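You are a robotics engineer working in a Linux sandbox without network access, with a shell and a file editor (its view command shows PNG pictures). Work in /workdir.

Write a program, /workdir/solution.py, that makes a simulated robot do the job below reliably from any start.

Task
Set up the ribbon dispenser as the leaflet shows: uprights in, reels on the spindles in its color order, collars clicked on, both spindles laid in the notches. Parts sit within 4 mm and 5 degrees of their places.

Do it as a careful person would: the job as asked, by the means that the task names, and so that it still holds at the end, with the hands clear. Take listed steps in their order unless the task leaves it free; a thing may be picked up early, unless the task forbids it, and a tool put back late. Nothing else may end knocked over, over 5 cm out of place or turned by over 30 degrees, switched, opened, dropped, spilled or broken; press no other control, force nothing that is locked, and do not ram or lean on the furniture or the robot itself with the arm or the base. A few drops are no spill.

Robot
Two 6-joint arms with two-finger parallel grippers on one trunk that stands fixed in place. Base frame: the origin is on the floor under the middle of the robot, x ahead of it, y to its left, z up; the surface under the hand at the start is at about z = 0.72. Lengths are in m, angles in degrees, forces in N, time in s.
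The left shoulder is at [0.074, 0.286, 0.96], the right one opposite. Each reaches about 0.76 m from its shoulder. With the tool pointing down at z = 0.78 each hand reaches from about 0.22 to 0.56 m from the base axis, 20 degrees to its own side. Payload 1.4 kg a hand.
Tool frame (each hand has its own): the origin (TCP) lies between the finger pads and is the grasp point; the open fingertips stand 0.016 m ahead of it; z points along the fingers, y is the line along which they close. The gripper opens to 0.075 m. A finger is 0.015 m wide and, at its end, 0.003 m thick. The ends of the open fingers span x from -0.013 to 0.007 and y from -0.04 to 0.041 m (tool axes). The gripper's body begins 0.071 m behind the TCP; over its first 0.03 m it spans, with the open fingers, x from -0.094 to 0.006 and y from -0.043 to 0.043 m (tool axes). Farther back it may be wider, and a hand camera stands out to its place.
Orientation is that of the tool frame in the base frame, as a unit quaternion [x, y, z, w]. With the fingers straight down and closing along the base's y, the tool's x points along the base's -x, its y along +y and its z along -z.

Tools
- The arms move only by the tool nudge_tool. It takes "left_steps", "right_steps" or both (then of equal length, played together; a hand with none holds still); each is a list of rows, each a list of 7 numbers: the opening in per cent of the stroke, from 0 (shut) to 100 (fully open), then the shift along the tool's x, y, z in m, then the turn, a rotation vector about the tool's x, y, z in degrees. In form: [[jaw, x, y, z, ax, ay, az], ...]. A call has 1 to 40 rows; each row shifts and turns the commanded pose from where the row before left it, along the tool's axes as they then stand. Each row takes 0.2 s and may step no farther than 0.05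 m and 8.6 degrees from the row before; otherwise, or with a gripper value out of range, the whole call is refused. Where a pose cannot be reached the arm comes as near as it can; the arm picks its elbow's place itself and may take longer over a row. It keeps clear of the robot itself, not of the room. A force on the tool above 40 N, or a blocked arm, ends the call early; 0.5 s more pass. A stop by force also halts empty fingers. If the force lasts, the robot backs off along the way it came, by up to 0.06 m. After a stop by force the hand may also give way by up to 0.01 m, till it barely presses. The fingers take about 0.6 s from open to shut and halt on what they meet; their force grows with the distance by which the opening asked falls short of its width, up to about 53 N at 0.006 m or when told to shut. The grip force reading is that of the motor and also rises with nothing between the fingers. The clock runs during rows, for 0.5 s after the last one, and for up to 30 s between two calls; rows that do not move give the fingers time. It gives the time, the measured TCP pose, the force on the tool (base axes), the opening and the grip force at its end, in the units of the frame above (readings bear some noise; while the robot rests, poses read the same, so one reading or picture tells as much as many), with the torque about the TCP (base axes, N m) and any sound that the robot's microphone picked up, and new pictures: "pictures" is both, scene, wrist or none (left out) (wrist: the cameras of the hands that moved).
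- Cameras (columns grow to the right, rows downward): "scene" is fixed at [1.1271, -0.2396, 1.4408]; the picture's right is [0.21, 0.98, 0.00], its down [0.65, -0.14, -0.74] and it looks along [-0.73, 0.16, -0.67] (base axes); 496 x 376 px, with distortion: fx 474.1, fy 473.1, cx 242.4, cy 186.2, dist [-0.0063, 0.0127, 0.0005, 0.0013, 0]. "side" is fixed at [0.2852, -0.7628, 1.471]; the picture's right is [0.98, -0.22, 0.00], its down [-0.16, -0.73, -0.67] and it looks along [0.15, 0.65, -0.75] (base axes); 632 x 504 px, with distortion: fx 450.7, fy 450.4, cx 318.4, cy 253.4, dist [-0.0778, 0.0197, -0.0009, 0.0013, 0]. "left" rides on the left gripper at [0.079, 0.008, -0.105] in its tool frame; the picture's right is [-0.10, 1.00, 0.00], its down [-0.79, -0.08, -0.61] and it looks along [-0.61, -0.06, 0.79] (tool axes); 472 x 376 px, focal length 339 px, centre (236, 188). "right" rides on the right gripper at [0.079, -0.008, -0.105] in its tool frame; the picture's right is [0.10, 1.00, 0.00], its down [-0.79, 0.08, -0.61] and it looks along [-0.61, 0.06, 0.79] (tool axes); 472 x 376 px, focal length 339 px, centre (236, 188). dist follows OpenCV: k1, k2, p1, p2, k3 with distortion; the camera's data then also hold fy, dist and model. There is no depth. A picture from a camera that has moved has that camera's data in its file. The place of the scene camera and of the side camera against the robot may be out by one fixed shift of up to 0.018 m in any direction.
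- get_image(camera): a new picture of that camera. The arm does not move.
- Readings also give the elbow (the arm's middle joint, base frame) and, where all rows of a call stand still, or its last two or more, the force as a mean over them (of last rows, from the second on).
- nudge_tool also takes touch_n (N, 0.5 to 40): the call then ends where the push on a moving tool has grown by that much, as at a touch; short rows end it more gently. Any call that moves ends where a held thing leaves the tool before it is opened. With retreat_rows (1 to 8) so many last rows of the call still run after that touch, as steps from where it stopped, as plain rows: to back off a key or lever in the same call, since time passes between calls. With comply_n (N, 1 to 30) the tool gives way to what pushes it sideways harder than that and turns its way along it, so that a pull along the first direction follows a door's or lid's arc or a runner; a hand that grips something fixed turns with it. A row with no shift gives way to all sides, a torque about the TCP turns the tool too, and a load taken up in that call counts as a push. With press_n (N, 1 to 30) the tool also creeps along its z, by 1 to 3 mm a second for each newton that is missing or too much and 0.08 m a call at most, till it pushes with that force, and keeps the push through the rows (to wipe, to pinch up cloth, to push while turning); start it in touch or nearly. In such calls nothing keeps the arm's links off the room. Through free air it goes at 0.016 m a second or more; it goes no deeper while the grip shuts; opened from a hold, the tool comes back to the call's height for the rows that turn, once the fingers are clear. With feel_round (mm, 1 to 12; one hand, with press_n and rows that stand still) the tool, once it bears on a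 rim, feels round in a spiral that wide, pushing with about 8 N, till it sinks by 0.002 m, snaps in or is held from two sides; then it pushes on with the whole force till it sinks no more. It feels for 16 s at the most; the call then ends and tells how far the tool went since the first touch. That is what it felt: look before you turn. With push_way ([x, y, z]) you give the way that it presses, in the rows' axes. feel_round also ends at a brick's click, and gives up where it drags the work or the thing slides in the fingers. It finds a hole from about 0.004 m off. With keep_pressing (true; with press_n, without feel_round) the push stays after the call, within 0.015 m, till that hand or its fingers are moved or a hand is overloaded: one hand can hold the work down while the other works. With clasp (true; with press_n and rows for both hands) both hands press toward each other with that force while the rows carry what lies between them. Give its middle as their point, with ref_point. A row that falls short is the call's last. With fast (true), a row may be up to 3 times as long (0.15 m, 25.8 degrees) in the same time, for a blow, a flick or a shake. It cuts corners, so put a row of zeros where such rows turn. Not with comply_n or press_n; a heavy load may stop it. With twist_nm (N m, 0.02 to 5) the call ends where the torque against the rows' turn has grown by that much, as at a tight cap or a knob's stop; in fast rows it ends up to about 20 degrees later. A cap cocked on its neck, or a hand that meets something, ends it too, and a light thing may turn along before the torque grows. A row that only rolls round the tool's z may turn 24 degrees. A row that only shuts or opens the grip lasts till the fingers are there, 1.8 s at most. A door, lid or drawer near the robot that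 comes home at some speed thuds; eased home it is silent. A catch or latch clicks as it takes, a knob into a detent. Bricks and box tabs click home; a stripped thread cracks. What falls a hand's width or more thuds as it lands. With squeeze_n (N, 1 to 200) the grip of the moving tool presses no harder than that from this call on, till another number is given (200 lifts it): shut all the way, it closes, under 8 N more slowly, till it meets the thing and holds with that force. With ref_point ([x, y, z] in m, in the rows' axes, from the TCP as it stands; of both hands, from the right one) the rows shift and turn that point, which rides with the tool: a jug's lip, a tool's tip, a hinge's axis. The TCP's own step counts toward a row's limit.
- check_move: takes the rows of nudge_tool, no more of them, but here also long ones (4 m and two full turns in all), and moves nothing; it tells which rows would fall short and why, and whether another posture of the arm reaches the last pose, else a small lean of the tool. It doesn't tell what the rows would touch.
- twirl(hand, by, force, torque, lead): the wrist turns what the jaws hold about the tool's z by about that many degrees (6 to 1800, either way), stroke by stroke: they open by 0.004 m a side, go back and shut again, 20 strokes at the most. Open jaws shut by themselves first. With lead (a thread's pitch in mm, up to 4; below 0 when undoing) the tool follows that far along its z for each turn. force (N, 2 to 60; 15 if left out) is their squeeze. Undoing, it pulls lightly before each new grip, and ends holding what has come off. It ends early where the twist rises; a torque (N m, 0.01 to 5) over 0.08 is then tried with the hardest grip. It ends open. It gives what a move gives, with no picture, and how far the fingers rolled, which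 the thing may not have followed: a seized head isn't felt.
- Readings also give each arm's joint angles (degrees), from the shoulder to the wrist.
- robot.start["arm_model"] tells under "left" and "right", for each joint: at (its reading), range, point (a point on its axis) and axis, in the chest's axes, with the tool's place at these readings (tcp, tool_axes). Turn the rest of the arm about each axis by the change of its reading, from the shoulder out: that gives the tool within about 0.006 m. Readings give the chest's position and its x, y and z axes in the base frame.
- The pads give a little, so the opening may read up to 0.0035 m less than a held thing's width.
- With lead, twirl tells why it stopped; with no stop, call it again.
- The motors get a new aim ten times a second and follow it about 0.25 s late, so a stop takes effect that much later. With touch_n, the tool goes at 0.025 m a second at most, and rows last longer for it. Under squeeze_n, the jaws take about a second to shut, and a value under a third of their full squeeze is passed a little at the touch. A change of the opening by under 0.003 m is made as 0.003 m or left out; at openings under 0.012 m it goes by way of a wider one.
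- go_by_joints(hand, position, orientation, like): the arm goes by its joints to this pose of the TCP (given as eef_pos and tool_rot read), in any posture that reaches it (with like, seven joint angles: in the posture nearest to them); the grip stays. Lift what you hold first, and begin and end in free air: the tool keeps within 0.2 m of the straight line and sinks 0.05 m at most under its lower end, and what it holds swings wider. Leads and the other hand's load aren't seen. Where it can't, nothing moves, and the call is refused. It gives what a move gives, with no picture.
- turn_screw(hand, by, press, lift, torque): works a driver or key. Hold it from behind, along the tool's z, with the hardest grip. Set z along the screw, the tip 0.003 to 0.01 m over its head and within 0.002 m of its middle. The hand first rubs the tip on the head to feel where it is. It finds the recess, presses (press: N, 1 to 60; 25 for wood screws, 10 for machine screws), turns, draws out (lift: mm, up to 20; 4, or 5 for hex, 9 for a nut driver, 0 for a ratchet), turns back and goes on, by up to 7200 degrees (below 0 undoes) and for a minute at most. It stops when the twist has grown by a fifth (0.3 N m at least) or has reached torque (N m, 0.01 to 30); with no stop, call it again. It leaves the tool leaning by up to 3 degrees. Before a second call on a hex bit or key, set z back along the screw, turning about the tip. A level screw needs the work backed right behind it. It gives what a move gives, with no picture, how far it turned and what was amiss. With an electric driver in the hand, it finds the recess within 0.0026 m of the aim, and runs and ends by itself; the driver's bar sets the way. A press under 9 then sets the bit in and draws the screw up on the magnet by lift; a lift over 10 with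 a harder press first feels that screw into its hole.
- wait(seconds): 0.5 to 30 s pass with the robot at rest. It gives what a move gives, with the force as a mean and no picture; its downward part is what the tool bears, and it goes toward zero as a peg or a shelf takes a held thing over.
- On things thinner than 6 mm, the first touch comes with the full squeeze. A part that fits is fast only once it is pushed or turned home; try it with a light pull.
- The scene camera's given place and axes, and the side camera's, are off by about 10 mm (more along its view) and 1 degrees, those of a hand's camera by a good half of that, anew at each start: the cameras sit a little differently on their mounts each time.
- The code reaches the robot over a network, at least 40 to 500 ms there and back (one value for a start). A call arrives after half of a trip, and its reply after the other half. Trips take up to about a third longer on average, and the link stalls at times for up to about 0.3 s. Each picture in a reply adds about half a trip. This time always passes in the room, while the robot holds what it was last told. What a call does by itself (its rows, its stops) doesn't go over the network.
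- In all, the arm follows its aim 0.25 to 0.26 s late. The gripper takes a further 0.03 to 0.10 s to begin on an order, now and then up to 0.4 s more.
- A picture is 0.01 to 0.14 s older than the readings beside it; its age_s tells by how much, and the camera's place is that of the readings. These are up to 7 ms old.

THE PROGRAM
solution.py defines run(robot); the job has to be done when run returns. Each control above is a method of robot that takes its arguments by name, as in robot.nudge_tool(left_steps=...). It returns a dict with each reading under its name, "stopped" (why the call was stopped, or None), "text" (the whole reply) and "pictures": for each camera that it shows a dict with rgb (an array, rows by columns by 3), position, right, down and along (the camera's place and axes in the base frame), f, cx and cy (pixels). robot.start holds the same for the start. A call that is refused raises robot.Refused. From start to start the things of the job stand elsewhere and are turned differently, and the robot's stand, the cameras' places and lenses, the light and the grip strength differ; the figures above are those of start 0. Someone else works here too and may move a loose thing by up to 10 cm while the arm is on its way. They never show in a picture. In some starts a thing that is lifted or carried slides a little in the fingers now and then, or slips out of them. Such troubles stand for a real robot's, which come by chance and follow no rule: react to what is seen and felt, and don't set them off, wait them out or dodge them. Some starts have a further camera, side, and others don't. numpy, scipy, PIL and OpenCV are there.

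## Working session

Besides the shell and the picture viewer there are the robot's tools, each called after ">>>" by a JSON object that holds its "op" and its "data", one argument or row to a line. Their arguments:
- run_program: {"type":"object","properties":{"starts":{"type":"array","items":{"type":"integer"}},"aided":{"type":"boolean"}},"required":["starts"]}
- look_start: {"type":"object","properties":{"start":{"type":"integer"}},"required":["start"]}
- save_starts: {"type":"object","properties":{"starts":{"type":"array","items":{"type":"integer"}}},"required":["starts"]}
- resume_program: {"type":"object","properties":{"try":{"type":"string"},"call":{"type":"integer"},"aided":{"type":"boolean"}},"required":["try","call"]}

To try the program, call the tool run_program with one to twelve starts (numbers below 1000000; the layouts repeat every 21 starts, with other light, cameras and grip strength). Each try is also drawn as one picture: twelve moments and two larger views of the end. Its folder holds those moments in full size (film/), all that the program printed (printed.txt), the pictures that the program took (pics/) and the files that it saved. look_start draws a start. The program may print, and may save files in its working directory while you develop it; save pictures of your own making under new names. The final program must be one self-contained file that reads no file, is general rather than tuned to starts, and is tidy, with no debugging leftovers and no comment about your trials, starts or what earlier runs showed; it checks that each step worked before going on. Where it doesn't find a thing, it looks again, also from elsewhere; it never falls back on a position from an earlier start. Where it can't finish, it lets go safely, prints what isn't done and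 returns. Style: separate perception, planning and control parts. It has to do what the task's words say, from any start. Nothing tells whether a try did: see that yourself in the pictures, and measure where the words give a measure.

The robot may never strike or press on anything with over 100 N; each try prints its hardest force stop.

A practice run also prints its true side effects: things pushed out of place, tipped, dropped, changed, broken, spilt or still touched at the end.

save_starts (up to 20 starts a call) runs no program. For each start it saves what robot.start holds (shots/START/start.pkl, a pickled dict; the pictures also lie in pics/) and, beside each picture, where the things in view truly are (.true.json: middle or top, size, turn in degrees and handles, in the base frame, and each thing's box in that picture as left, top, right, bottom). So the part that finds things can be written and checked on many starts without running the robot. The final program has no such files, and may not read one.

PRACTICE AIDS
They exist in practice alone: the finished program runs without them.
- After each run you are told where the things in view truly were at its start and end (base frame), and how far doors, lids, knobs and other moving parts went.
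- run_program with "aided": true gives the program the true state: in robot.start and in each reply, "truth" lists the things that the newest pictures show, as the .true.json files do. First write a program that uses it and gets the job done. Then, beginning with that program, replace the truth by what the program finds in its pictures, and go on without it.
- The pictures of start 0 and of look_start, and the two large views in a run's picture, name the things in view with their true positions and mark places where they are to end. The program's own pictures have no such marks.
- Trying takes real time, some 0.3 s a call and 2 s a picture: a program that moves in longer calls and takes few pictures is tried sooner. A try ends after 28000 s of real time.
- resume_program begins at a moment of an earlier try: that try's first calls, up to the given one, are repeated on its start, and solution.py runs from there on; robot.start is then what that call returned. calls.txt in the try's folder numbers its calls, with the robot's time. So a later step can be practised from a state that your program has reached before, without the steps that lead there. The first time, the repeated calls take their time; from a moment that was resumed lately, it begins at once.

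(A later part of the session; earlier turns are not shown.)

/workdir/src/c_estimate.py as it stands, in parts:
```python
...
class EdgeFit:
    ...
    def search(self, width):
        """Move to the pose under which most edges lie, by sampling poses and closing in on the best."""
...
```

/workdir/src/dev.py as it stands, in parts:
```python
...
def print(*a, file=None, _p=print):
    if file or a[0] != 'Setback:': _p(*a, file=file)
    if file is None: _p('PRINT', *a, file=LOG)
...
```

>>> {"op": "run_program", "data": {
  "starts": [44,46,47,50,52,58,60,61,62],
  "aided": true
}}

```text
start 44: the program ran to its end; ended at 372 s after 115 calls; force stops 0; side effects: none; picture: runs/014_start44/film.png
truly, at the start (base frame, m): ribbon dispenser base middle [0.461, 0.088, 0.731], turned -83.0 degrees; notched upright middle [0.227, 0.351, 0.765], turned -85.0 degrees; notched upright middle [0.271, 0.355, 0.765], turned -85.0 degrees; ribbon spindle middle [0.449, 0.41, 0.731], turned 89.0 degrees; satin reel middle [0.205, 0.103, 0.733], turned -134.0 degrees; satin reel middle [0.337, -0.101, 0.733], turned -76.0 degrees; satin reel middle [0.613, -0.105, 0.733], turned -103.0 degrees; satin reel middle [0.328, -0.194, 0.733], turned -93.0 degrees; satin reel middle [0.443, -0.118, 0.733], turned 174.0 degrees; ribbon spindle middle [0.605, 0.199, 0.731], turned -8.0 degrees; satin reel middle [0.219, -0.065, 0.733], turned -70.0 degrees; satin reel middle [0.323, 0.089, 0.733], turned 87.0 degrees; satin reel middle [0.506, -0.203, 0.733], turned 162.0 degrees; satin reel middle [0.289, 0.218, 0.733], turned 180.0 degrees; satin reel middle [0.226, -0.169, 0.733], turned -94.0 degrees; spindle collar middle [0.326, -0.001, 0.726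], turned 96.0 degrees
truly, at the end (base frame, m): ribbon dispenser base middle [0.461, 0.088, 0.731], turned -83.0 degrees; notched upright middle [0.471, 0.005, 0.765], turned -174.0 degrees; notched upright middle [0.451, 0.171, 0.765], turned -174.0 degrees; ribbon spindle middle [0.375, 0.295, 0.822], turned -15.0 degrees; satin reel middle [0.205, 0.103, 0.733], turned -134.0 degrees; satin reel middle [0.337, -0.101, 0.733], turned -76.0 degrees; satin reel middle [0.613, -0.105, 0.733], turned -103.0 degrees; satin reel middle [0.328, -0.194, 0.733], turned -93.0 degrees; satin reel middle [0.443, -0.118, 0.733], turned 174.0 degrees; ribbon spindle middle [0.605, 0.199, 0.731], turned -8.0 degrees; satin reel middle [0.219, -0.065, 0.733], turned -70.0 degrees; satin reel middle [0.323, 0.089, 0.733], turned 87.0 degrees; satin reel middle [0.506, -0.203, 0.733], turned 162.0 degrees; satin reel middle [0.289, 0.218, 0.733], turned 180.0 degrees; satin reel middle [0.226, -0.169, 0.733], turned -94.0 degrees; spindle collar middle [0.326, -0.001, 0.726], turned 96.0 degrees
Stopped, because the left arm finds no free way. Not done: reels on the spindles; collars clicked on; spindles laid in the notches.
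Could not withdraw, because the left arm finds no free way.

start 46: the program ran to its end; ended at 321 s after 109 calls; force stops 0; side effects: none; picture: runs/014_start46/film.png
truly, at the start (base frame, m): ribbon dispenser base middle [0.45, -0.07, 0.731], turned -90.0 degrees; notched upright middle [0.251, 0.193, 0.765], turned -69.0 degrees; notched upright middle [0.292, 0.209, 0.765], turned -69.0 degrees; ribbon spindle middle [0.588, -0.032, 0.731], turned -153.0 degrees; satin reel middle [0.247, -0.042, 0.733], turned -22.0 degrees; satin reel middle [0.598, -0.297, 0.733], turned 2.0 degrees; satin reel middle [0.521, -0.23, 0.733], turned -93.0 degrees; satin reel middle [0.252, -0.259, 0.733], turned 66.0 degrees; satin reel middle [0.6, -0.202, 0.733], turned 97.0 degrees; ribbon spindle middle [0.582, 0.132, 0.731], turned -66.0 degrees; satin reel middle [0.501, -0.336, 0.733], turned 134.0 degrees; satin reel middle [0.307, -0.166, 0.733], turned -88.0 degrees; satin reel middle [0.347, -0.291, 0.733], turned 174.0 degrees; satin reel middle [0.236, 0.057, 0.733], turned -77.0 degrees; satin reel middle [0.241, -0.358, 0.733], turned 154.0 degrees; spindle collar middle [0.458, -0.249, 0.726], turned -1.0 degrees
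truly, at the end (base frame, m): ribbon dispenser base middle [0.45, -0.07, 0.731], turned -90.0 degrees; notched upright middle [0.45, -0.154, 0.765], turned 180.0 degrees; notched upright middle [0.45, 0.013, 0.765], turned 0.0 degrees; ribbon spindle middle [0.588, -0.032, 0.731], turned -153.0 degrees; satin reel middle [0.247, -0.042, 0.733], turned -22.0 degrees; satin reel middle [0.598, -0.297, 0.733], turned 2.0 degrees; satin reel middle [0.521, -0.23, 0.733], turned -93.0 degrees; satin reel middle [0.252, -0.259, 0.733], turned 66.0 degrees; satin reel middle [0.6, -0.202, 0.733], turned 97.0 degrees; ribbon spindle middle [0.362, 0.114, 0.828], turned -157.0 degrees; satin reel middle [0.501, -0.336, 0.733], turned 134.0 degrees; satin reel middle [0.307, -0.166, 0.733], turned -88.0 degrees; satin reel middle [0.347, -0.291, 0.733], turned 174.0 degrees; satin reel middle [0.236, 0.057, 0.733], turned -77.0 degrees; satin reel middle [0.241, -0.358, 0.733], turned 154.0 degrees; spindle collar middle [0.458, -0.249, 0.726], turned -1.0 degrees
CRASH NameError: name 'SEARCH_POINTS' is not defined

start 47: the simulator could not run this start; take another

start 50: the program ran to its end; ended at 491 s after 172 calls; force stops 0; side effects: none; picture: runs/014_start50/film.png
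truly, at the start (base frame, m): ribbon dispenser base middle [0.45, 0.08, 0.731], turned -90.0 degrees; notched upright middle [0.246, 0.392, 0.765], turned -100.0 degrees; notched upright middle [0.289, 0.385, 0.765], turned -100.0 degrees; ribbon spindle middle [0.481, 0.23, 0.731], turned -95.0 degrees; satin reel middle [0.305, 0.056, 0.733], turned -128.0 degrees; satin reel middle [0.319, -0.047, 0.733], turned -101.0 degrees; satin reel middle [0.6, -0.062, 0.733], turned 144.0 degrees; satin reel middle [0.212, -0.071, 0.733], turned -42.0 degrees; satin reel middle [0.552, -0.191, 0.733], turned 160.0 degrees; ribbon spindle middle [0.628, 0.093, 0.731], turned 1.0 degrees; satin reel middle [0.36, -0.164, 0.733], turned -148.0 degrees; satin reel middle [0.211, 0.027, 0.733], turned -19.0 degrees; satin reel middle [0.252, -0.317, 0.733], turned 27.0 degrees; satin reel middle [0.269, 0.174, 0.733], turned 123.0 degrees; satin reel middle [0.264, -0.218, 0.733], turned -71.0 degrees; spindle collar middle [0.525, -0.112, 0.726], turned 175.0 degrees
truly, at the end (base frame, m): ribbon dispenser base middle [0.45, 0.08, 0.731], turned -90.0 degrees; notched upright middle [0.451, -0.004, 0.765], turned 180.0 degrees; notched upright middle [0.45, 0.163, 0.765], turned 180.0 degrees; ribbon spindle middle [0.373, 0.29, 0.822], turned 180.0 degrees; satin reel middle [0.305, 0.056, 0.733], turned -128.0 degrees; satin reel middle [0.319, -0.047, 0.733], turned -101.0 degrees; satin reel middle [0.6, -0.062, 0.733], turned 144.0 degrees; satin reel middle [0.212, -0.071, 0.733], turned -42.0 degrees; satin reel middle [0.552, -0.191, 0.733], turned 160.0 degrees; ribbon spindle middle [0.628, 0.093, 0.731], turned 1.0 degrees; satin reel middle [0.372, 0.291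, 0.767], turned -178.0 degrees; satin reel middle [0.373, 0.291, 0.793], turned 10.0 degrees; satin reel middle [0.252, -0.317, 0.733], turned 27.0 degrees; satin reel middle [0.269, 0.174, 0.733], turned 123.0 degrees; satin reel middle [0.264, -0.218, 0.733], turned -71.0 degrees; spindle collar middle [0.525, -0.112, 0.726], turned 175.0 degrees
Stopped, because the left arm finds no free way. Not done: reels on the spindles; collars clicked on; spindles laid in the notches.

start 52: the program ran to its end; ended at 1101 s after 423 calls; force stops 0; side effects: none; picture: runs/014_start52/film.png
truly, at the start (base frame, m): ribbon dispenser base middle [0.5, -0.07, 0.731], turned -90.0 degrees; notched upright middle [0.278, 0.196, 0.765], turned -102.0 degrees; notched upright middle [0.321, 0.187, 0.765], turned -102.0 degrees; ribbon spindle middle [0.658, -0.031, 0.731], turned 10.0 degrees; satin reel middle [0.26, 0.007, 0.733], turned -160.0 degrees; satin reel middle [0.382, -0.269, 0.733], turned -86.0 degrees; satin reel middle [0.662, -0.25, 0.733], turned 179.0 degrees; satin reel middle [0.296, -0.273, 0.733], turned -73.0 degrees; satin reel middle [0.461, -0.327, 0.733], turned 81.0 degrees; ribbon spindle middle [0.478, 0.071, 0.731], turned -93.0 degrees; satin reel middle [0.571, -0.239, 0.733], turned -152.0 degrees; satin reel middle [0.37, -0.178, 0.733], turned -95.0 degrees; satin reel middle [0.309, -0.433, 0.733], turned -72.0 degrees; satin reel middle [0.58, 0.264, 0.733], turned -131.0 degrees; satin reel middle [0.463, -0.24, 0.733], turned 171.0 degrees; spindle collar middle [0.389, 0.284, 0.726], turned -79.0 degrees
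truly, at the end (base frame, m): ribbon dispenser base middle [0.5, -0.07, 0.731], turned -90.0 degrees; notched upright middle [0.501, -0.153, 0.765], turned 180.0 degrees; notched upright middle [0.5, 0.013, 0.765], turned -180.0 degrees; ribbon spindle middle [0.545, 0.145, 0.822], turned 20.0 degrees; satin reel middle [0.545, 0.144, 0.767], turned -130.0 degrees; satin reel middle [0.545, 0.145, 0.793], turned -39.0 degrees; satin reel middle [0.545, 0.144, 0.819], turned -88.0 degrees; satin reel middle [0.544, 0.146, 0.845], turned -27.0 degrees; satin reel middle [0.546, 0.145, 0.871], turned -174.0 degrees; ribbon spindle middle [0.425, 0.145, 0.822], turned -3.0 degrees; satin reel middle [0.424, 0.145, 0.767], turned -97.0 degrees; satin reel middle [0.425, 0.144, 0.793], turned -79.0 degrees; satin reel middle [0.426, 0.145, 0.819], turned -3.0 degrees; satin reel middle [0.425, 0.145, 0.845], turned -162.0 degrees; satin reel middle [0.424, 0.145, 0.871], turned -155.0 degrees; spindle collar middle [0.389, 0.284, 0.726], turned -79.0 degrees
CRASH NameError: name 'SEARCH_POINTS' is not defined

start 58: the program ran to its end; ended at 293 s after 99 calls; force stops 0; side effects: none; picture: runs/014_start58/film.png
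truly, at the start (base frame, m): ribbon dispenser base middle [0.474, 0.049, 0.731], turned -95.0 degrees; notched upright middle [0.262, 0.339, 0.765], turned -86.0 degrees; notched upright middle [0.306, 0.342, 0.765], turned -86.0 degrees; ribbon spindle middle [0.302, 0.176, 0.731], turned -150.0 degrees; satin reel middle [0.279, 0.13, 0.733], turned -84.0 degrees; satin reel middle [0.388, -0.155, 0.733], turned 96.0 degrees; satin reel middle [0.63, 0.109, 0.733], turned 116.0 degrees; satin reel middle [0.303, -0.075, 0.733], turned -85.0 degrees; satin reel middle [0.633, -0.063, 0.733], turned 140.0 degrees; ribbon spindle middle [0.628, 0.271, 0.731], turned -177.0 degrees; satin reel middle [0.468, -0.2, 0.733], turned -93.0 degrees; satin reel middle [0.3, 0.013, 0.733], turned 27.0 degrees; satin reel middle [0.303, -0.282, 0.733], turned -123.0 degrees; satin reel middle [0.405, 0.402, 0.733], turned -23.0 degrees; satin reel middle [0.276, -0.174, 0.733], turned -85.0 degrees; spindle collar middle [0.577, -0.178, 0.726], turned -177.0 degrees
truly, at the end (base frame, m): ribbon dispenser base middle [0.474, 0.049, 0.731], turned -95.0 degrees; notched upright middle [0.467, -0.034, 0.765], turned 175.0 degrees; notched upright middle [0.481, 0.132, 0.765], turned 175.0 degrees; ribbon spindle middle [0.425, 0.295, 0.822], turned 122.0 degrees; satin reel middle [0.279, 0.13, 0.733], turned -84.0 degrees; satin reel middle [0.388, -0.155, 0.733], turned 96.0 degrees; satin reel middle [0.63, 0.109, 0.733], turned 116.0 degrees; satin reel middle [0.303, -0.075, 0.733], turned -85.0 degrees; satin reel middle [0.633, -0.063, 0.733], turned 140.0 degrees; ribbon spindle middle [0.628, 0.271, 0.731], turned -177.0 degrees; satin reel middle [0.468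, -0.2, 0.733], turned -93.0 degrees; satin reel middle [0.3, 0.013, 0.733], turned 27.0 degrees; satin reel middle [0.303, -0.282, 0.733], turned -123.0 degrees; satin reel middle [0.405, 0.402, 0.733], turned -23.0 degrees; satin reel middle [0.276, -0.174, 0.733], turned -85.0 degrees; spindle collar middle [0.577, -0.178, 0.726], turned -177.0 degrees
Stopped, because the left arm finds no free way. Not done: reels on the spindles; collars clicked on; spindles laid in the notches.

start 60: the program ran to its end; ended at 1513 s after 550 calls; force stops 0; side effects: none; picture: runs/014_start60/film.png
truly, at the start (base frame, m): ribbon dispenser base middle [0.503, 0.02, 0.731], turned -89.0 degrees; notched upright middle [0.269, 0.299, 0.765], turned -82.0 degrees; notched upright middle [0.313, 0.305, 0.765], turned -82.0 degrees; ribbon spindle middle [0.607, 0.151, 0.731], turned -109.0 degrees; satin reel middle [0.362, -0.087, 0.733], turned -148.0 degrees; satin reel middle [0.303, -0.32, 0.733], turned 104.0 degrees; satin reel middle [0.655, -0.055, 0.733], turned -166.0 degrees; satin reel middle [0.258, -0.132, 0.733], turned -179.0 degrees; satin reel middle [0.513, -0.149, 0.733], turned 179.0 degrees; ribbon spindle middle [0.516, 0.356, 0.731], turned 93.0 degrees; satin reel middle [0.536, -0.247, 0.733], turned 60.0 degrees; satin reel middle [0.259, -0.044, 0.733], turned 117.0 degrees; satin reel middle [0.41, -0.212, 0.733], turned -122.0 degrees; satin reel middle [0.325, 0.065, 0.733], turned 61.0 degrees; satin reel middle [0.287, -0.221, 0.733], turned -126.0 degrees; spindle collar middle [0.631, 0.041, 0.726], turned -10.0 degrees
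truly, at the end (base frame, m): ribbon dispenser base middle [0.503, 0.02, 0.731], turned -89.0 degrees; notched upright middle [0.504, -0.063, 0.765], turned 1.0 degrees; notched upright middle [0.502, 0.104, 0.765], turned 1.0 degrees; ribbon spindle middle [0.465, 0.02, 0.786], turned 1.0 degrees; satin reel middle [0.464, 0.075, 0.784], turned -180.0 degrees; satin reel middle [0.465, 0.049, 0.784], turned -180.0 degrees; satin reel middle [0.465, 0.022, 0.785], turned -180.0 degrees; satin reel middle [0.465, -0.005, 0.785], turned -180.0 degrees; satin reel middle [0.466, -0.031, 0.784], turned -179.0 degrees; ribbon spindle middle [0.541, 0.023, 0.786], turned 1.0 degrees; satin reel middle [0.54, 0.078, 0.785], turned 1.0 degrees; satin reel middle [0.541, 0.052, 0.785], turned 1.0 degrees; satin reel middle [0.542, 0.026, 0.784], turned -179.0 degrees; satin reel middle [0.542, -0.002, 0.785], turned 0.0 degrees; satin reel middle [0.543, -0.029, 0.784], turned -179.0 degrees; spindle collar middle [0.465, -0.05, 0.786], turned 1.0 degrees
The dispenser is set up.

start 61: the program ran to its end; ended at 149 s after 37 calls; force stops 0; side effects: none; picture: runs/014_start61/film.png
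truly, at the start (base frame, m): ribbon dispenser base middle [0.567, -0.01, 0.731], turned -98.0 degrees; notched upright middle [0.308, 0.258, 0.765], turned -89.0 degrees; notched upright middle [0.352, 0.259, 0.765], turned -89.0 degrees; ribbon spindle middle [0.603, 0.288, 0.731], turned 124.0 degrees; satin reel middle [0.403, -0.002, 0.733], turned -76.0 degrees; satin reel middle [0.397, -0.185, 0.733], turned 134.0 degrees; satin reel middle [0.708, -0.089, 0.733], turned 87.0 degrees; satin reel middle [0.779, -0.266, 0.733], turned -94.0 degrees; satin reel middle [0.561, -0.265, 0.733], turned -3.0 degrees; ribbon spindle middle [0.476, 0.325, 0.731], turned -161.0 degrees; satin reel middle [0.35, -0.3, 0.733], turned 76.0 degrees; satin reel middle [0.323, -0.083, 0.733], turned -92.0 degrees; satin reel middle [0.445, -0.303, 0.733], turned -112.0 degrees; satin reel middle [0.332, 0.136, 0.733], turned -113.0 degrees; satin reel middle [0.674, -0.237, 0.733], turned 10.0 degrees; spindle collar middle [0.418, 0.1, 0.726], turned -19.0 degrees
truly, at the end (base frame, m): ribbon dispenser base middle [0.567, -0.01, 0.731], turned -98.0 degrees; notched upright middle [0.308, 0.258, 0.765], turned -89.0 degrees; notched upright middle [0.352, 0.259, 0.765], turned -89.0 degrees; ribbon spindle middle [0.603, 0.288, 0.731], turned 124.0 degrees; satin reel middle [0.403, -0.002, 0.733], turned -76.0 degrees; satin reel middle [0.397, -0.185, 0.733], turned 134.0 degrees; satin reel middle [0.325, 0.0, 0.733], turned 101.0 degrees; satin reel middle [0.779, -0.266, 0.733], turned -94.0 degrees; satin reel middle [0.561, -0.265, 0.733], turned -3.0 degrees; ribbon spindle middle [0.476, 0.325, 0.731], turned -161.0 degrees; satin reel middle [0.35,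 -0.3, 0.733], turned 76.0 degrees; satin reel middle [0.323, -0.083, 0.733], turned -92.0 degrees; satin reel middle [0.445, -0.303, 0.733], turned -112.0 degrees; satin reel middle [0.332, 0.136, 0.733], turned -113.0 degrees; satin reel middle [0.674, -0.237, 0.733], turned 10.0 degrees; spindle collar middle [0.418, 0.1, 0.726], turned -19.0 degrees
CRASH TypeError: <lambda>() missing 1 required positional argument: 'g'

start 62: the program ran to its end; ended at 1579 s after 595 calls; force stops 0; side effects: none; picture: runs/014_start62/film.png
truly, at the start (base frame, m): ribbon dispenser base middle [0.5, -0.02, 0.731], turned -90.0 degrees; notched upright middle [0.273, 0.246, 0.765], turned -96.0 degrees; notched upright middle [0.317, 0.241, 0.765], turned -96.0 degrees; ribbon spindle middle [0.644, 0.036, 0.731], turned -151.0 degrees; satin reel middle [0.29, -0.033, 0.733], turned -106.0 degrees; satin reel middle [0.393, -0.214, 0.733], turned -167.0 degrees; satin reel middle [0.662, -0.226, 0.733], turned -155.0 degrees; satin reel middle [0.306, -0.209, 0.733], turned 84.0 degrees; satin reel middle [0.52, -0.176, 0.733], turned -89.0 degrees; ribbon spindle middle [0.66, 0.124, 0.731], turned -180.0 degrees; satin reel middle [0.531, -0.285, 0.733], turned 16.0 degrees; satin reel middle [0.341, -0.12, 0.733], turned -171.0 degrees; satin reel middle [0.411, -0.308, 0.733], turned -76.0 degrees; satin reel middle [0.305, 0.063, 0.733], turned 88.0 degrees; satin reel middle [0.3, -0.302, 0.733], turned -142.0 degrees; spindle collar middle [0.385, -0.003, 0.726], turned 18.0 degrees
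truly, at the end (base frame, m): ribbon dispenser base middle [0.5, -0.02, 0.731], turned -90.0 degrees; notched upright middle [0.5, -0.104, 0.765], turned 180.0 degrees; notched upright middle [0.5, 0.064, 0.765], turned 0.0 degrees; ribbon spindle middle [0.538, -0.018, 0.786], turned 0.0 degrees; satin reel middle [0.461, 0.037, 0.784], turned -180.0 degrees; satin reel middle [0.461, 0.011, 0.784], turned -180.0 degrees; satin reel middle [0.462, -0.016, 0.784], turned -180.0 degrees; satin reel middle [0.462, -0.043, 0.784], turned 180.0 degrees; satin reel middle [0.461, -0.069, 0.784], turned 0.0 degrees; ribbon spindle middle [0.461, -0.018, 0.786], turned 0.0 degrees; satin reel middle [0.539, 0.037, 0.784], turned 0.0 degrees; satin reel middle [0.538, 0.011, 0.785], turned 180.0 degrees; satin reel middle [0.539, -0.017, 0.784], turned 180.0 degrees; satin reel middle [0.538, -0.044, 0.784], turned 1.0 degrees; satin reel middle [0.538, -0.07, 0.784], turned 180.0 degrees; spindle collar middle [0.538, -0.089, 0.786], turned 0.0 degrees
The dispenser is set up.
```

```bash
cd /workdir && cat > tools/dg.py <<'E'
"""dg.py RUN... : one-line digests"""
import sys,re
for r in sys.argv[1:]:
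    o=[];n=0;hs=0;F=''
    for l in open(r if r.endswith('txt') else r+'/dev.txt'):
        w=l.split()
        if not w:continue
        if l[0]=='#':
            n=w[0]
            if 'heard' in l:o.append('%s%s'%(l.split('heard:')[1].split()[0],n)+('/%sN'%re.search(r'F \[(.*?)\]',l)[1].split()[2] if 'snap' in l else ''))
            if 'stopped' in l or 'ended' in l:o.append('STOP'+n)
        if w[0]=='HEIGHT':hs+=1
        if w[0]=='PLAN' and 'direct' not in l:o.append('drag' if ' w0 ' in l else '>')
        if w[0]=='DONE':o.append(w[1][:3]+(str(hs) if hs>2 else ''));hs=0
        if w[0] in('SURE?','LOST'):o.append(w[0]+w[1][:3]+str(n))
        if w[0]=='PRINT':o.append('{%s %s}'%(' '.join(x for x in w[1:] if x not in('Setback:','the'))[:38],n))
    print(r.split('start')[-1][-9:],' '.join(o))
E
python3 tools/dg.py runs/014_start{44,46,50,52,58,60,61,62}
```

```text
44 SURE?spi#22 SURE?spi#23 upr upr > {spindle has been moved #84} SURE?pur#84 SURE?blu#107 spi {a pose was out of reach #115} {left arm finds no free way #115} {left arm finds no free way #115} > {left arm finds no free way #115} {left arm finds no free way #115} {Stopped, because left arm finds no fre #115} {Could not withdraw, because left arm f #115}
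46 SURE?spi#22 SURE?spi#23 upr upr {spindle has been moved #72} SURE?spi#95 LOSTspi#103 {CRASH NameError: name 'SEARCH_POINTS'  #109}
50 SURE?spi#22 SURE?spi#23 upr upr SURE?tea#86 spi4 ora > yel {left arm finds no free way #171} {left arm finds no free way #171} {left arm finds no free way #171} {left arm finds no free way #171} {Stopped, because left arm finds no fre #171}
52 SURE?spi#22 SURE?spi#23 upr SURE?pur#71 upr {spindle has been moved #76} spi > ora yel {right arm finds no free way #158} SURE?blu#183 gre tea blu > {spindle has been moved #242} spi > SURE?pin#297 red pin > SURE?bla#354 whi pur > SURE?pin#409 LOSTpin#416 SURE?pur#416 {CRASH NameError: name 'SEARCH_POINTS'  #423}
58 SURE?spi#22 SURE?spi#23 SURE?tea#45 upr upr {spindle has been moved #71} SURE?ora#71 SURE?gre#73 SURE?pin#97 {left arm finds no free way #97} SURE?pin#97 {left arm finds no free way #97} SURE?pin#97 {left arm finds no free way #97} SURE?pin#97 {left arm finds no free way #97} {Stopped, because left arm finds no fre #97}
60 SURE?spi#22 SURE?spi#23 SURE?pin#45 upr upr > spi ora SURE?gre#142 yel gre SURE?yel#183 tea SURE?gre#205 blu spi red pin > whi SURE?whi#314 pur SURE?whi#339 bla snap#374/19.7N SURE?yel#378 col snap#430/19.3N SURE?whi#434 col > SURE?spi#452 SURE?spi#486 spi4 {a pose was out of reach #514} SURE?spi#521 SURE?spi#547 spi6 {The dispenser is set up. #550}
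61 SURE?spi#22 SURE?spi#23 > {CRASH TypeError: <lambda>() missing 1  #37}
62 SURE?spi#22 SURE?spi#23 upr upr spi ora yel gre tea blu {spindle has been moved #192} {spindle has been moved #194} spi red pin > whi pur > bla snap#371/20.9N SURE?spi#375 LOSTspi#383 col SURE?spi#389 LOSTspi#397 snap#442/20.7N col > SURE?gre#459 SURE?tea#460 SURE?spi#461 SURE?ora#529 SURE?yel#535 SURE?gre#542 SURE?spi#563 spi13 SURE?spi#590 spi {The dispenser is set up. #595}
```

```bash
cd /workdir && wc -l src/*.py
```

```text
   205 src/a_geometry.py
   213 src/b_kit.py
   453 src/c_estimate.py
   220 src/d_world.py
    75 src/dev.py
   203 src/e_find.py
   409 src/f_plan.py
   119 src/g_control.py
   281 src/h_work.py
    56 src/i_job.py
  2234 total
```

```bash
cd /workdir && cat src/h_work.py src/i_job.py
```

```text
# ======================================================================================================================
# Control: looking round
# ======================================================================================================================

class Lookout:
    """Moves the cameras, to find parts and to make sure of them."""

    def __init__(self, robot, world, hands):
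        self.robot, self.world, self.hands = robot, world, hands

    def park_both(self):
        for arm in sorted(self.world.arms, key=lambda arm: -arm.pose()[2, 3]):
            self.hands[arm].park()

    def picture(self, camera):
        return self.world.read(self.robot.get_image(camera=camera))[0]

    def look_at(self, arm, point, distance, things=(), elevation=30 * DEG, across=0 * Z):
        """Have a free hand's camera look at a point; returns its view, or the scene camera's if it finds no place."""
        tool = plan_look(self.world, arm, point, distance, elevation, across, things)
        try:
            return self.picture("scene") if tool is None else self.hands[arm].travel(tool, STROKE, look=True)
        except NoWay:
            return self.picture("scene")

    def look_round(self, points, distance, things=(), elevation=60 * DEG):
        """Views of some points from both hands, first from the nearer one."""
        for arm in sorted(self.world.arms, key=lambda arm: norm(points - arm.model.root).min()):
            self.hands[self.world.other(arm)].park()
            for point in points[norm((points - arm.model.root)[:, :2]) < 0.75]:
                view = self.look_at(arm, point, distance, things, elevation)
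                self.world.watch(view, *things)
                yield view

    def survey(self):
        """Look over the whole table, and find the kit and what else stands there."""
        world = self.world
        self.park_both()
        fixed, views = [self.picture(name) for name in world.fixed_cameras], []
        for arm, hand in self.hands.items():
            views += [hand.travel(arm.model.tool(posture), look=True) for posture in SURVEY]
            hand.park()
        calibrate(world, views + fixed)
        overview = Overview(world, views + fixed)
        self.find_lost(overview, but=SPINDLE)
        world.place_rack()
        base = world.all("base")[0]
        world.room.set_bare(overview.bare_table(), None if base.lost else base.middle())
        self.find_lost(overview)
        self.search()
        world.room.set_work_area(np.array([thing.middle() for thing in world.kit]))

    def find_lost(self, overview, but=None):
        for thing in self.world.lost():
            if thing.shape is not but:
                overview.find(thing, [(goal.seat, goal.play, goal.parent) for goal in free_seats(self.world, thing)])

    def search(self):
        """Find the lost parts: near where they were last, else anywhere on the table."""
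        for thing in self.world.lost():
            if thing.lost and thing.last_seen is not None:
                spot = np.r_[thing.last_seen[:2], TABLE]
                self.find_lost(Overview(self.world, list(self.look_round(spot + [0.05 * X, -0.05 * X], 0.36))))
        for distance, elevation in ((0.34, 70 * DEG), (0.42, 40 * DEG)):
            if self.world.lost():
                self.find_lost(Overview(self.world, list(self.look_round(SEARCH_POINTS, distance, (), elevation))))
        if self.world.lost():
            raise Failure("cannot find the " + ", the ".join(thing.name for thing in self.world.lost()))

    def make_sure_of(self, thing):
        """Look at a part till it shows where it is supposed to be; if it does not, it is lost."""
        thing.confirmed = False
        distance = 0.22 + thing.shape.radius
        for elevation in (35 * DEG, 65 * DEG):
            if any(thing.confirmed for _ in self.look_round(thing.middle()[None], distance, [thing], elevation)):
                return
        thing.lose()

    def clear_doubts(self):
        """Make sure of all parts that have not shown where they should have."""
        for thing in self.world.kit:
            if thing.known() and (thing.misses >= 2 or not thing.confirmed):
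                self.make_sure_of(thing)
        self.search()


# ======================================================================================================================
# Control: handling parts
# ======================================================================================================================

class Worker:
    """Picks parts up and puts them in place."""

    def __init__(self, robot):
        self.world = World(robot.start)
        self.hands = {arm: Hand(robot, self.world, arm) for arm in self.world.arms}
        self.lookout = Lookout(robot, self.world, self.hands)

    def approach(self, move):
        """Bring a hand up to a part, and see on the way that the part is still there."""
        thing, hand, watch, planned = move.thing, self.hands[move.arm], self.world.watch, move.tool()
        self.hands[self.world.other(move.arm)].park()
        sightings = [watch(hand.travel(way_out(planned, 0.06), move.grip.opening(GRASP_GAP), look=True), thing),
                     watch(hand.glide(way_out(planned, 0.035), look=True), thing)]
        if True not in sightings:
            thing.confirmed = False
            raise Failure(f"the {thing.name} is not where it was")
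        if norm(move.tool()[:3, 3] - planned[:3, 3]) > 8 * MM:
            raise Failure(f"the {thing.name} has been moved")
        hand.learn(way_out(planned, 0.035), 0 * Z)
        hand.settle(way_out(move.tool(), 0.02), tries=1)

    def drag(self, move):
        """Slide a disc over the table, with the shut fingertips in its bore."""
        disc, hand = move.thing, self.hands[move.arm]
        self.approach(move)
        hand.settle(shift(8 * MM * Z) @ move.tool(), tolerance=1.5 * MM)
        hand.press(move.tool(), 3)
        start, way = move.tool(), (move.goal.pose() - disc.pose())[:3, 3]
        disc.place(move.goal.pose(), spread([8, 8, 0.1], 0.1))
        for share in np.linspace(0, 1, 2 + int(norm(way) / 0.02))[1:]:
            hand.press(shift(share * way) @ start, 3)
        hand.glide(shift(0.012 * Z + way) @ start)
        self.world.watch(hand.glide(way_out(shift(way) @ start, 0.06), look=True), disc)

    def pick(self, move):
        thing, arm, hand = move.thing, move.arm, self.hands[move.arm]
        self.approach(move)
        hand.settle(way_out(move.tool(), 0.008), tries=1)
        hand.settle(move.tool(), tolerance=1.3 * MM, tries=3)
        hand.set_opening(0.0, move.grip.squeeze)
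        thing.grip = move.grip
        offset = twist_between(arm.pose(), move.tool()) * [1, 0, 1, 0, 1, 0]
        lift = 0.04 + 0.02 * (thing.parent is not None)
        thing.place(from_twist(offset) @ inverse(move.grasp), spread(0.3, 0.4), arm)
        thing.loosen(slack_about(thing, arm.pose(), [1.2, 0, 1.2], [0, 1.5, 0]))
        thing.loosen(np.diag(spread([0, 0, 3], 0) ** 2) * (thing.grips is SPINDLE.grips))
        self.world.shake(thing)
        hand.check_grip()
        self.world.watch(hand.glide(shift(lift * Z) @ arm.pose(), 0.008, look=True), thing)

    def rate_goal(self, thing, goal):
        return rate_grasps(self.world, thing.parent, thing, goal, thing.grip, inverse(thing.local)[None], strict=False)[0]

    def carry(self, thing, goal):
        """Carry a held part to just over its goal. Returns the tool's pose as a function of the part's height."""
        hand, scores = self.hands[thing.parent], self.rate_goal(thing, goal)
        if not np.isfinite(scores.max()):
            raise Failure(f"the {thing.name} cannot be put in its place as it is held")
        symmetry = thing.shape.symmetries[scores.argmax()]

        def tool(height):
            return shift(height * Z) @ goal.pose() @ symmetry @ inverse(thing.local)

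        view = hand.travel(tool(goal.entry + 0.02), look=True)
        self.world.shake(thing)
        self.world.watch(view, goal.parent, thing)
        hand.learn(tool(goal.entry + 0.02), thing.local[:3, 3])
        return tool

    def release(self, thing, goal):
        """Open the fingers and draw back; returns the hand's view from there."""
        arm, hand = thing.parent, self.hands[thing.parent]
        thing.place(goal.seat, goal.play, goal.parent)
        self.world.shake(thing)
        hand.set_opening(thing.grip.opening(goal.gap))
        hand.trim = np.eye(4)
        return hand.glide(way_out(arm.pose(), 0.06), look=True)

    def set_down(self, thing, goal):
        hand, tool = self.hands[thing.parent], self.carry(thing, goal)
        hand.settle(tool(6 * MM), tries=1)
        hand.glide(tool(-1 * MM), 0.004)
        view = self.release(thing, goal)
        thing.loosen(table_slack(thing, 2, 2))
        self.world.watch(view, thing)

    def enter(self, thing, goal):
        """Carry a held part to its goal and get it started there, with the other hand's camera looking on from the
        side. Returns the tool's pose as a function of the part's height."""
        arm, hand, helper = thing.parent, self.hands[thing.parent], self.world.other(thing.parent)
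        tool = self.carry(thing, goal)
        mouth = transform(goal.pose(), goal.lead) + (goal.entry + 0.03) * Z
        depth = max(mouth[2] - TABLE - 0.1, 0)
        view = self.lookout.look_at(helper, mouth - 0.7 * depth * Z, 0.24 + 0.9 * depth, [goal.parent, thing],
                                    across=unit(np.cross(arm.pose()[:3, 1], Z)))
        for attempt in range(6):
            self.world.watch(view, goal.parent, thing)
            if any(other.misses >= 2 for other in self.world.kit if goal.parent.rests_on(other) and other.parent is None):
                raise Failure(f"the {goal.parent.name} is not where it was")
            aside = turn(Z, 2.4 * attempt) @ shift(0.4 * max(attempt - 1, 0) * MM * X) @ turn(Z, -2.4 * attempt)
            hand.settle(aside @ tool(goal.entry + 4 * MM), transform(thing.local, goal.lead), goal.tolerance)
            hand.glide(aside @ tool(goal.entry - 3 * MM), 0.003)
            for force in (2, 3.5):
                hand.glide(aside @ tool(goal.entry - 4 * MM), 0.003, force=-force * Z)
                if goal.height_of(thing) < goal.entry - goal.started:
                    return tool
            self.world.watch(hand.glide(tool(goal.entry + 0.014), 0.006, look=True), goal.parent, thing)
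            view = self.lookout.picture(helper.hand)
        raise Failure(f"the {thing.name} does not go in")

    def insert(self, thing, goal):
        """Put a held part in its goal, press it home and see how it sits there."""
        arm, hand = thing.parent, self.hands[thing.parent]
        snaps, tool = hand.snaps, self.enter(thing, goal)
        for force in goal.forces:
            hand.press(tool(0), force)
        if goal.forces[-1]:
            hand.glide(tool(0))
        self.world.watch(self.release(thing, goal), goal.parent, thing)
        if goal.snaps and hand.snaps == snaps and thing.confirmed:
            self.snap_on(thing, hand)
        self.world.watch(self.lookout.picture(self.world.other(arm).hand), goal.parent, thing)

    def snap_on(self, collar, hand):
        """Push a collar down its spindle, with a fingertip on each side of the pin, till it is heard to snap."""
        snaps, axes = hand.snaps, shift(-hand.arm.pose()[:3, 3]) @ hand.arm.pose()
        low, high = sorted(transform(axes, FINGER_OUTLINE[3:5] * [1, 0, 1]), key=lambda corner: corner[2])
        contact = low + (high - low) * [0.3, 0.3, 0]

        def tool(height):
            return shift(transform(collar.pose(), COLLAR_HEIGHT * Z) - contact + height * Z) @ axes

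        for hardest in (28, 32, 32):
            hand.settle(tool(0.024), tolerance=1.5 * MM)
            hand.set_opening(2 * PIN_RADIUS + 6 * MM)
            hand.settle(tool(4 * MM))
            for force in itertools.takewhile(lambda _: hand.snaps == snaps, range(4, hardest + 1, 4)):
                hand.press(tool(0), force)
            hand.trim = np.eye(4)
            hand.glide(tool(2 * MM), 0.007)
            hand.set_opening(collar.grip.opening(GRASP_GAP))
            self.world.watch(hand.glide(way_out(tool(0), 0.05), look=True), collar.parent, collar)
            if hand.snaps > snaps:
                return
        print("A collar took the full push without a click.")

    def free_hands(self):
        """After a failure, take the hands away from the work, and put down what they still hold."""
        for arm, hand in self.hands.items():
            for thing in self.world.on(arm):
                if not hand.grips(thing):
                    thing.lose()
        for arm, hand in self.hands.items():
            for thing in self.world.on(arm):
                hand.back_off(shift(0.03 * Z) @ arm.pose())
                self.hands[self.world.other(arm)].park()
                places = [] if thing.shape.kind in ("reel", "collar") else free_seats(self.world, thing)
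                for place in itertools.chain(free_places(self.world, thing), places):
                    if np.isfinite(self.rate_goal(thing, place).max()):
                        return (self.insert if place.parent else self.set_down)(thing, place)
                raise Failure(f"there is no place to put the {thing.name} down")
        for arm, hand in self.hands.items():
            if hand.opening == 0:
                hand.set_opening(min(arm.stance.opening + 0.015, STROKE))
                hand.back_off(way_out(arm.pose(), 0.05))

    def make(self, move):
        if move.grip not in move.thing.grips:
            return self.drag(move)
        self.pick(move)
        return (self.insert if move.goal.parent else self.set_down)(move.thing, move.goal)

    def bring(self, thing, goal=None):
        """Get a part into its goal and see it sit there, or (None) within easy reach; try again after failures."""
        failures = []
        for _ in range(14):
            try:
                self.free_hands()
                self.lookout.clear_doubts()
                if goal.holds(thing) if goal else thing not in hard_to_reach(self.world):
                    return
                self.make(plan_move(self.world, thing, goal, len(failures)))
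            except Failure as failure:
                failures.append(str(failure))
                print("Setback:", failure)
                if failures.count(failures[-1]) >= 4:
                    raise
        raise Failure(f"the {thing.name} does not come to sit in its place")


# ======================================================================================================================
# The job
# ======================================================================================================================

def put_uprights_in(worker, _):
    world = worker.world
    for thing in hard_to_reach(world):
        worker.bring(thing)
    base, uprights = world.all("base")[0], sorted(world.all("upright"), key=lambda upright: upright.middle()[0])
    for goal in sorted((slot_goal(base, end) for end in (1, -1)), key=lambda goal: goal.pose()[1, 3] - goal.pose()[0, 3]):
        worker.bring(max(uprights, key=lambda upright: (goal.holds(upright), upright.parent is None)), goal)


def put_reels_on(worker, spindles):
    world = worker.world
    for spindle, colours in zip(spindles, COLOUR_ORDER):
        if spindle.parent is None:
            worker.bring(spindle, min(free_seats(world, spindle), key=lambda goal: goal.pose()[0, 3]))
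        for level, colour in enumerate(colours):
            worker.bring(world.reels[colour], rod_goal(spindle, level))


def click_collars_on(worker, spindles):
    for spindle, collar in zip(spindles, worker.world.all("collar")):
        worker.bring(collar, collar_goal(spindle))
        spindle.grips = [FULL_SPINDLE_GRIP]


def lay_spindles_in(worker, spindles):
    for spindle, row in zip(spindles, (1, -1)):
        worker.bring(spindle, notch_goal(worker.world.all("base")[0], row))


STAGES = {"uprights in": put_uprights_in, "reels on the spindles": put_reels_on,
          "collars clicked on": click_collars_on, "spindles laid in the notches": lay_spindles_in}


def run(robot):
    worker, left_to_do = Worker(robot), list(STAGES)
    try:
        for hand in worker.hands.values():
            hand.hold_still()
        worker.lookout.survey()
        spindles = sorted(worker.world.all("spindle"), key=lambda spindle: spindle.middle()[0])
        for name, stage in STAGES.items():
            stage(worker, spindles)
            left_to_do.remove(name)
    except Failure as failure:
        print(f"Stopped, because {failure}. Not done: {'; '.join(left_to_do)}.")
    for withdraw in (worker.free_hands, worker.lookout.park_both):
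        try:
            withdraw()
        except Failure as failure:
            print(f"Could not withdraw, because {failure}.")
    if not left_to_do:
        print("The dispenser is set up.")
```

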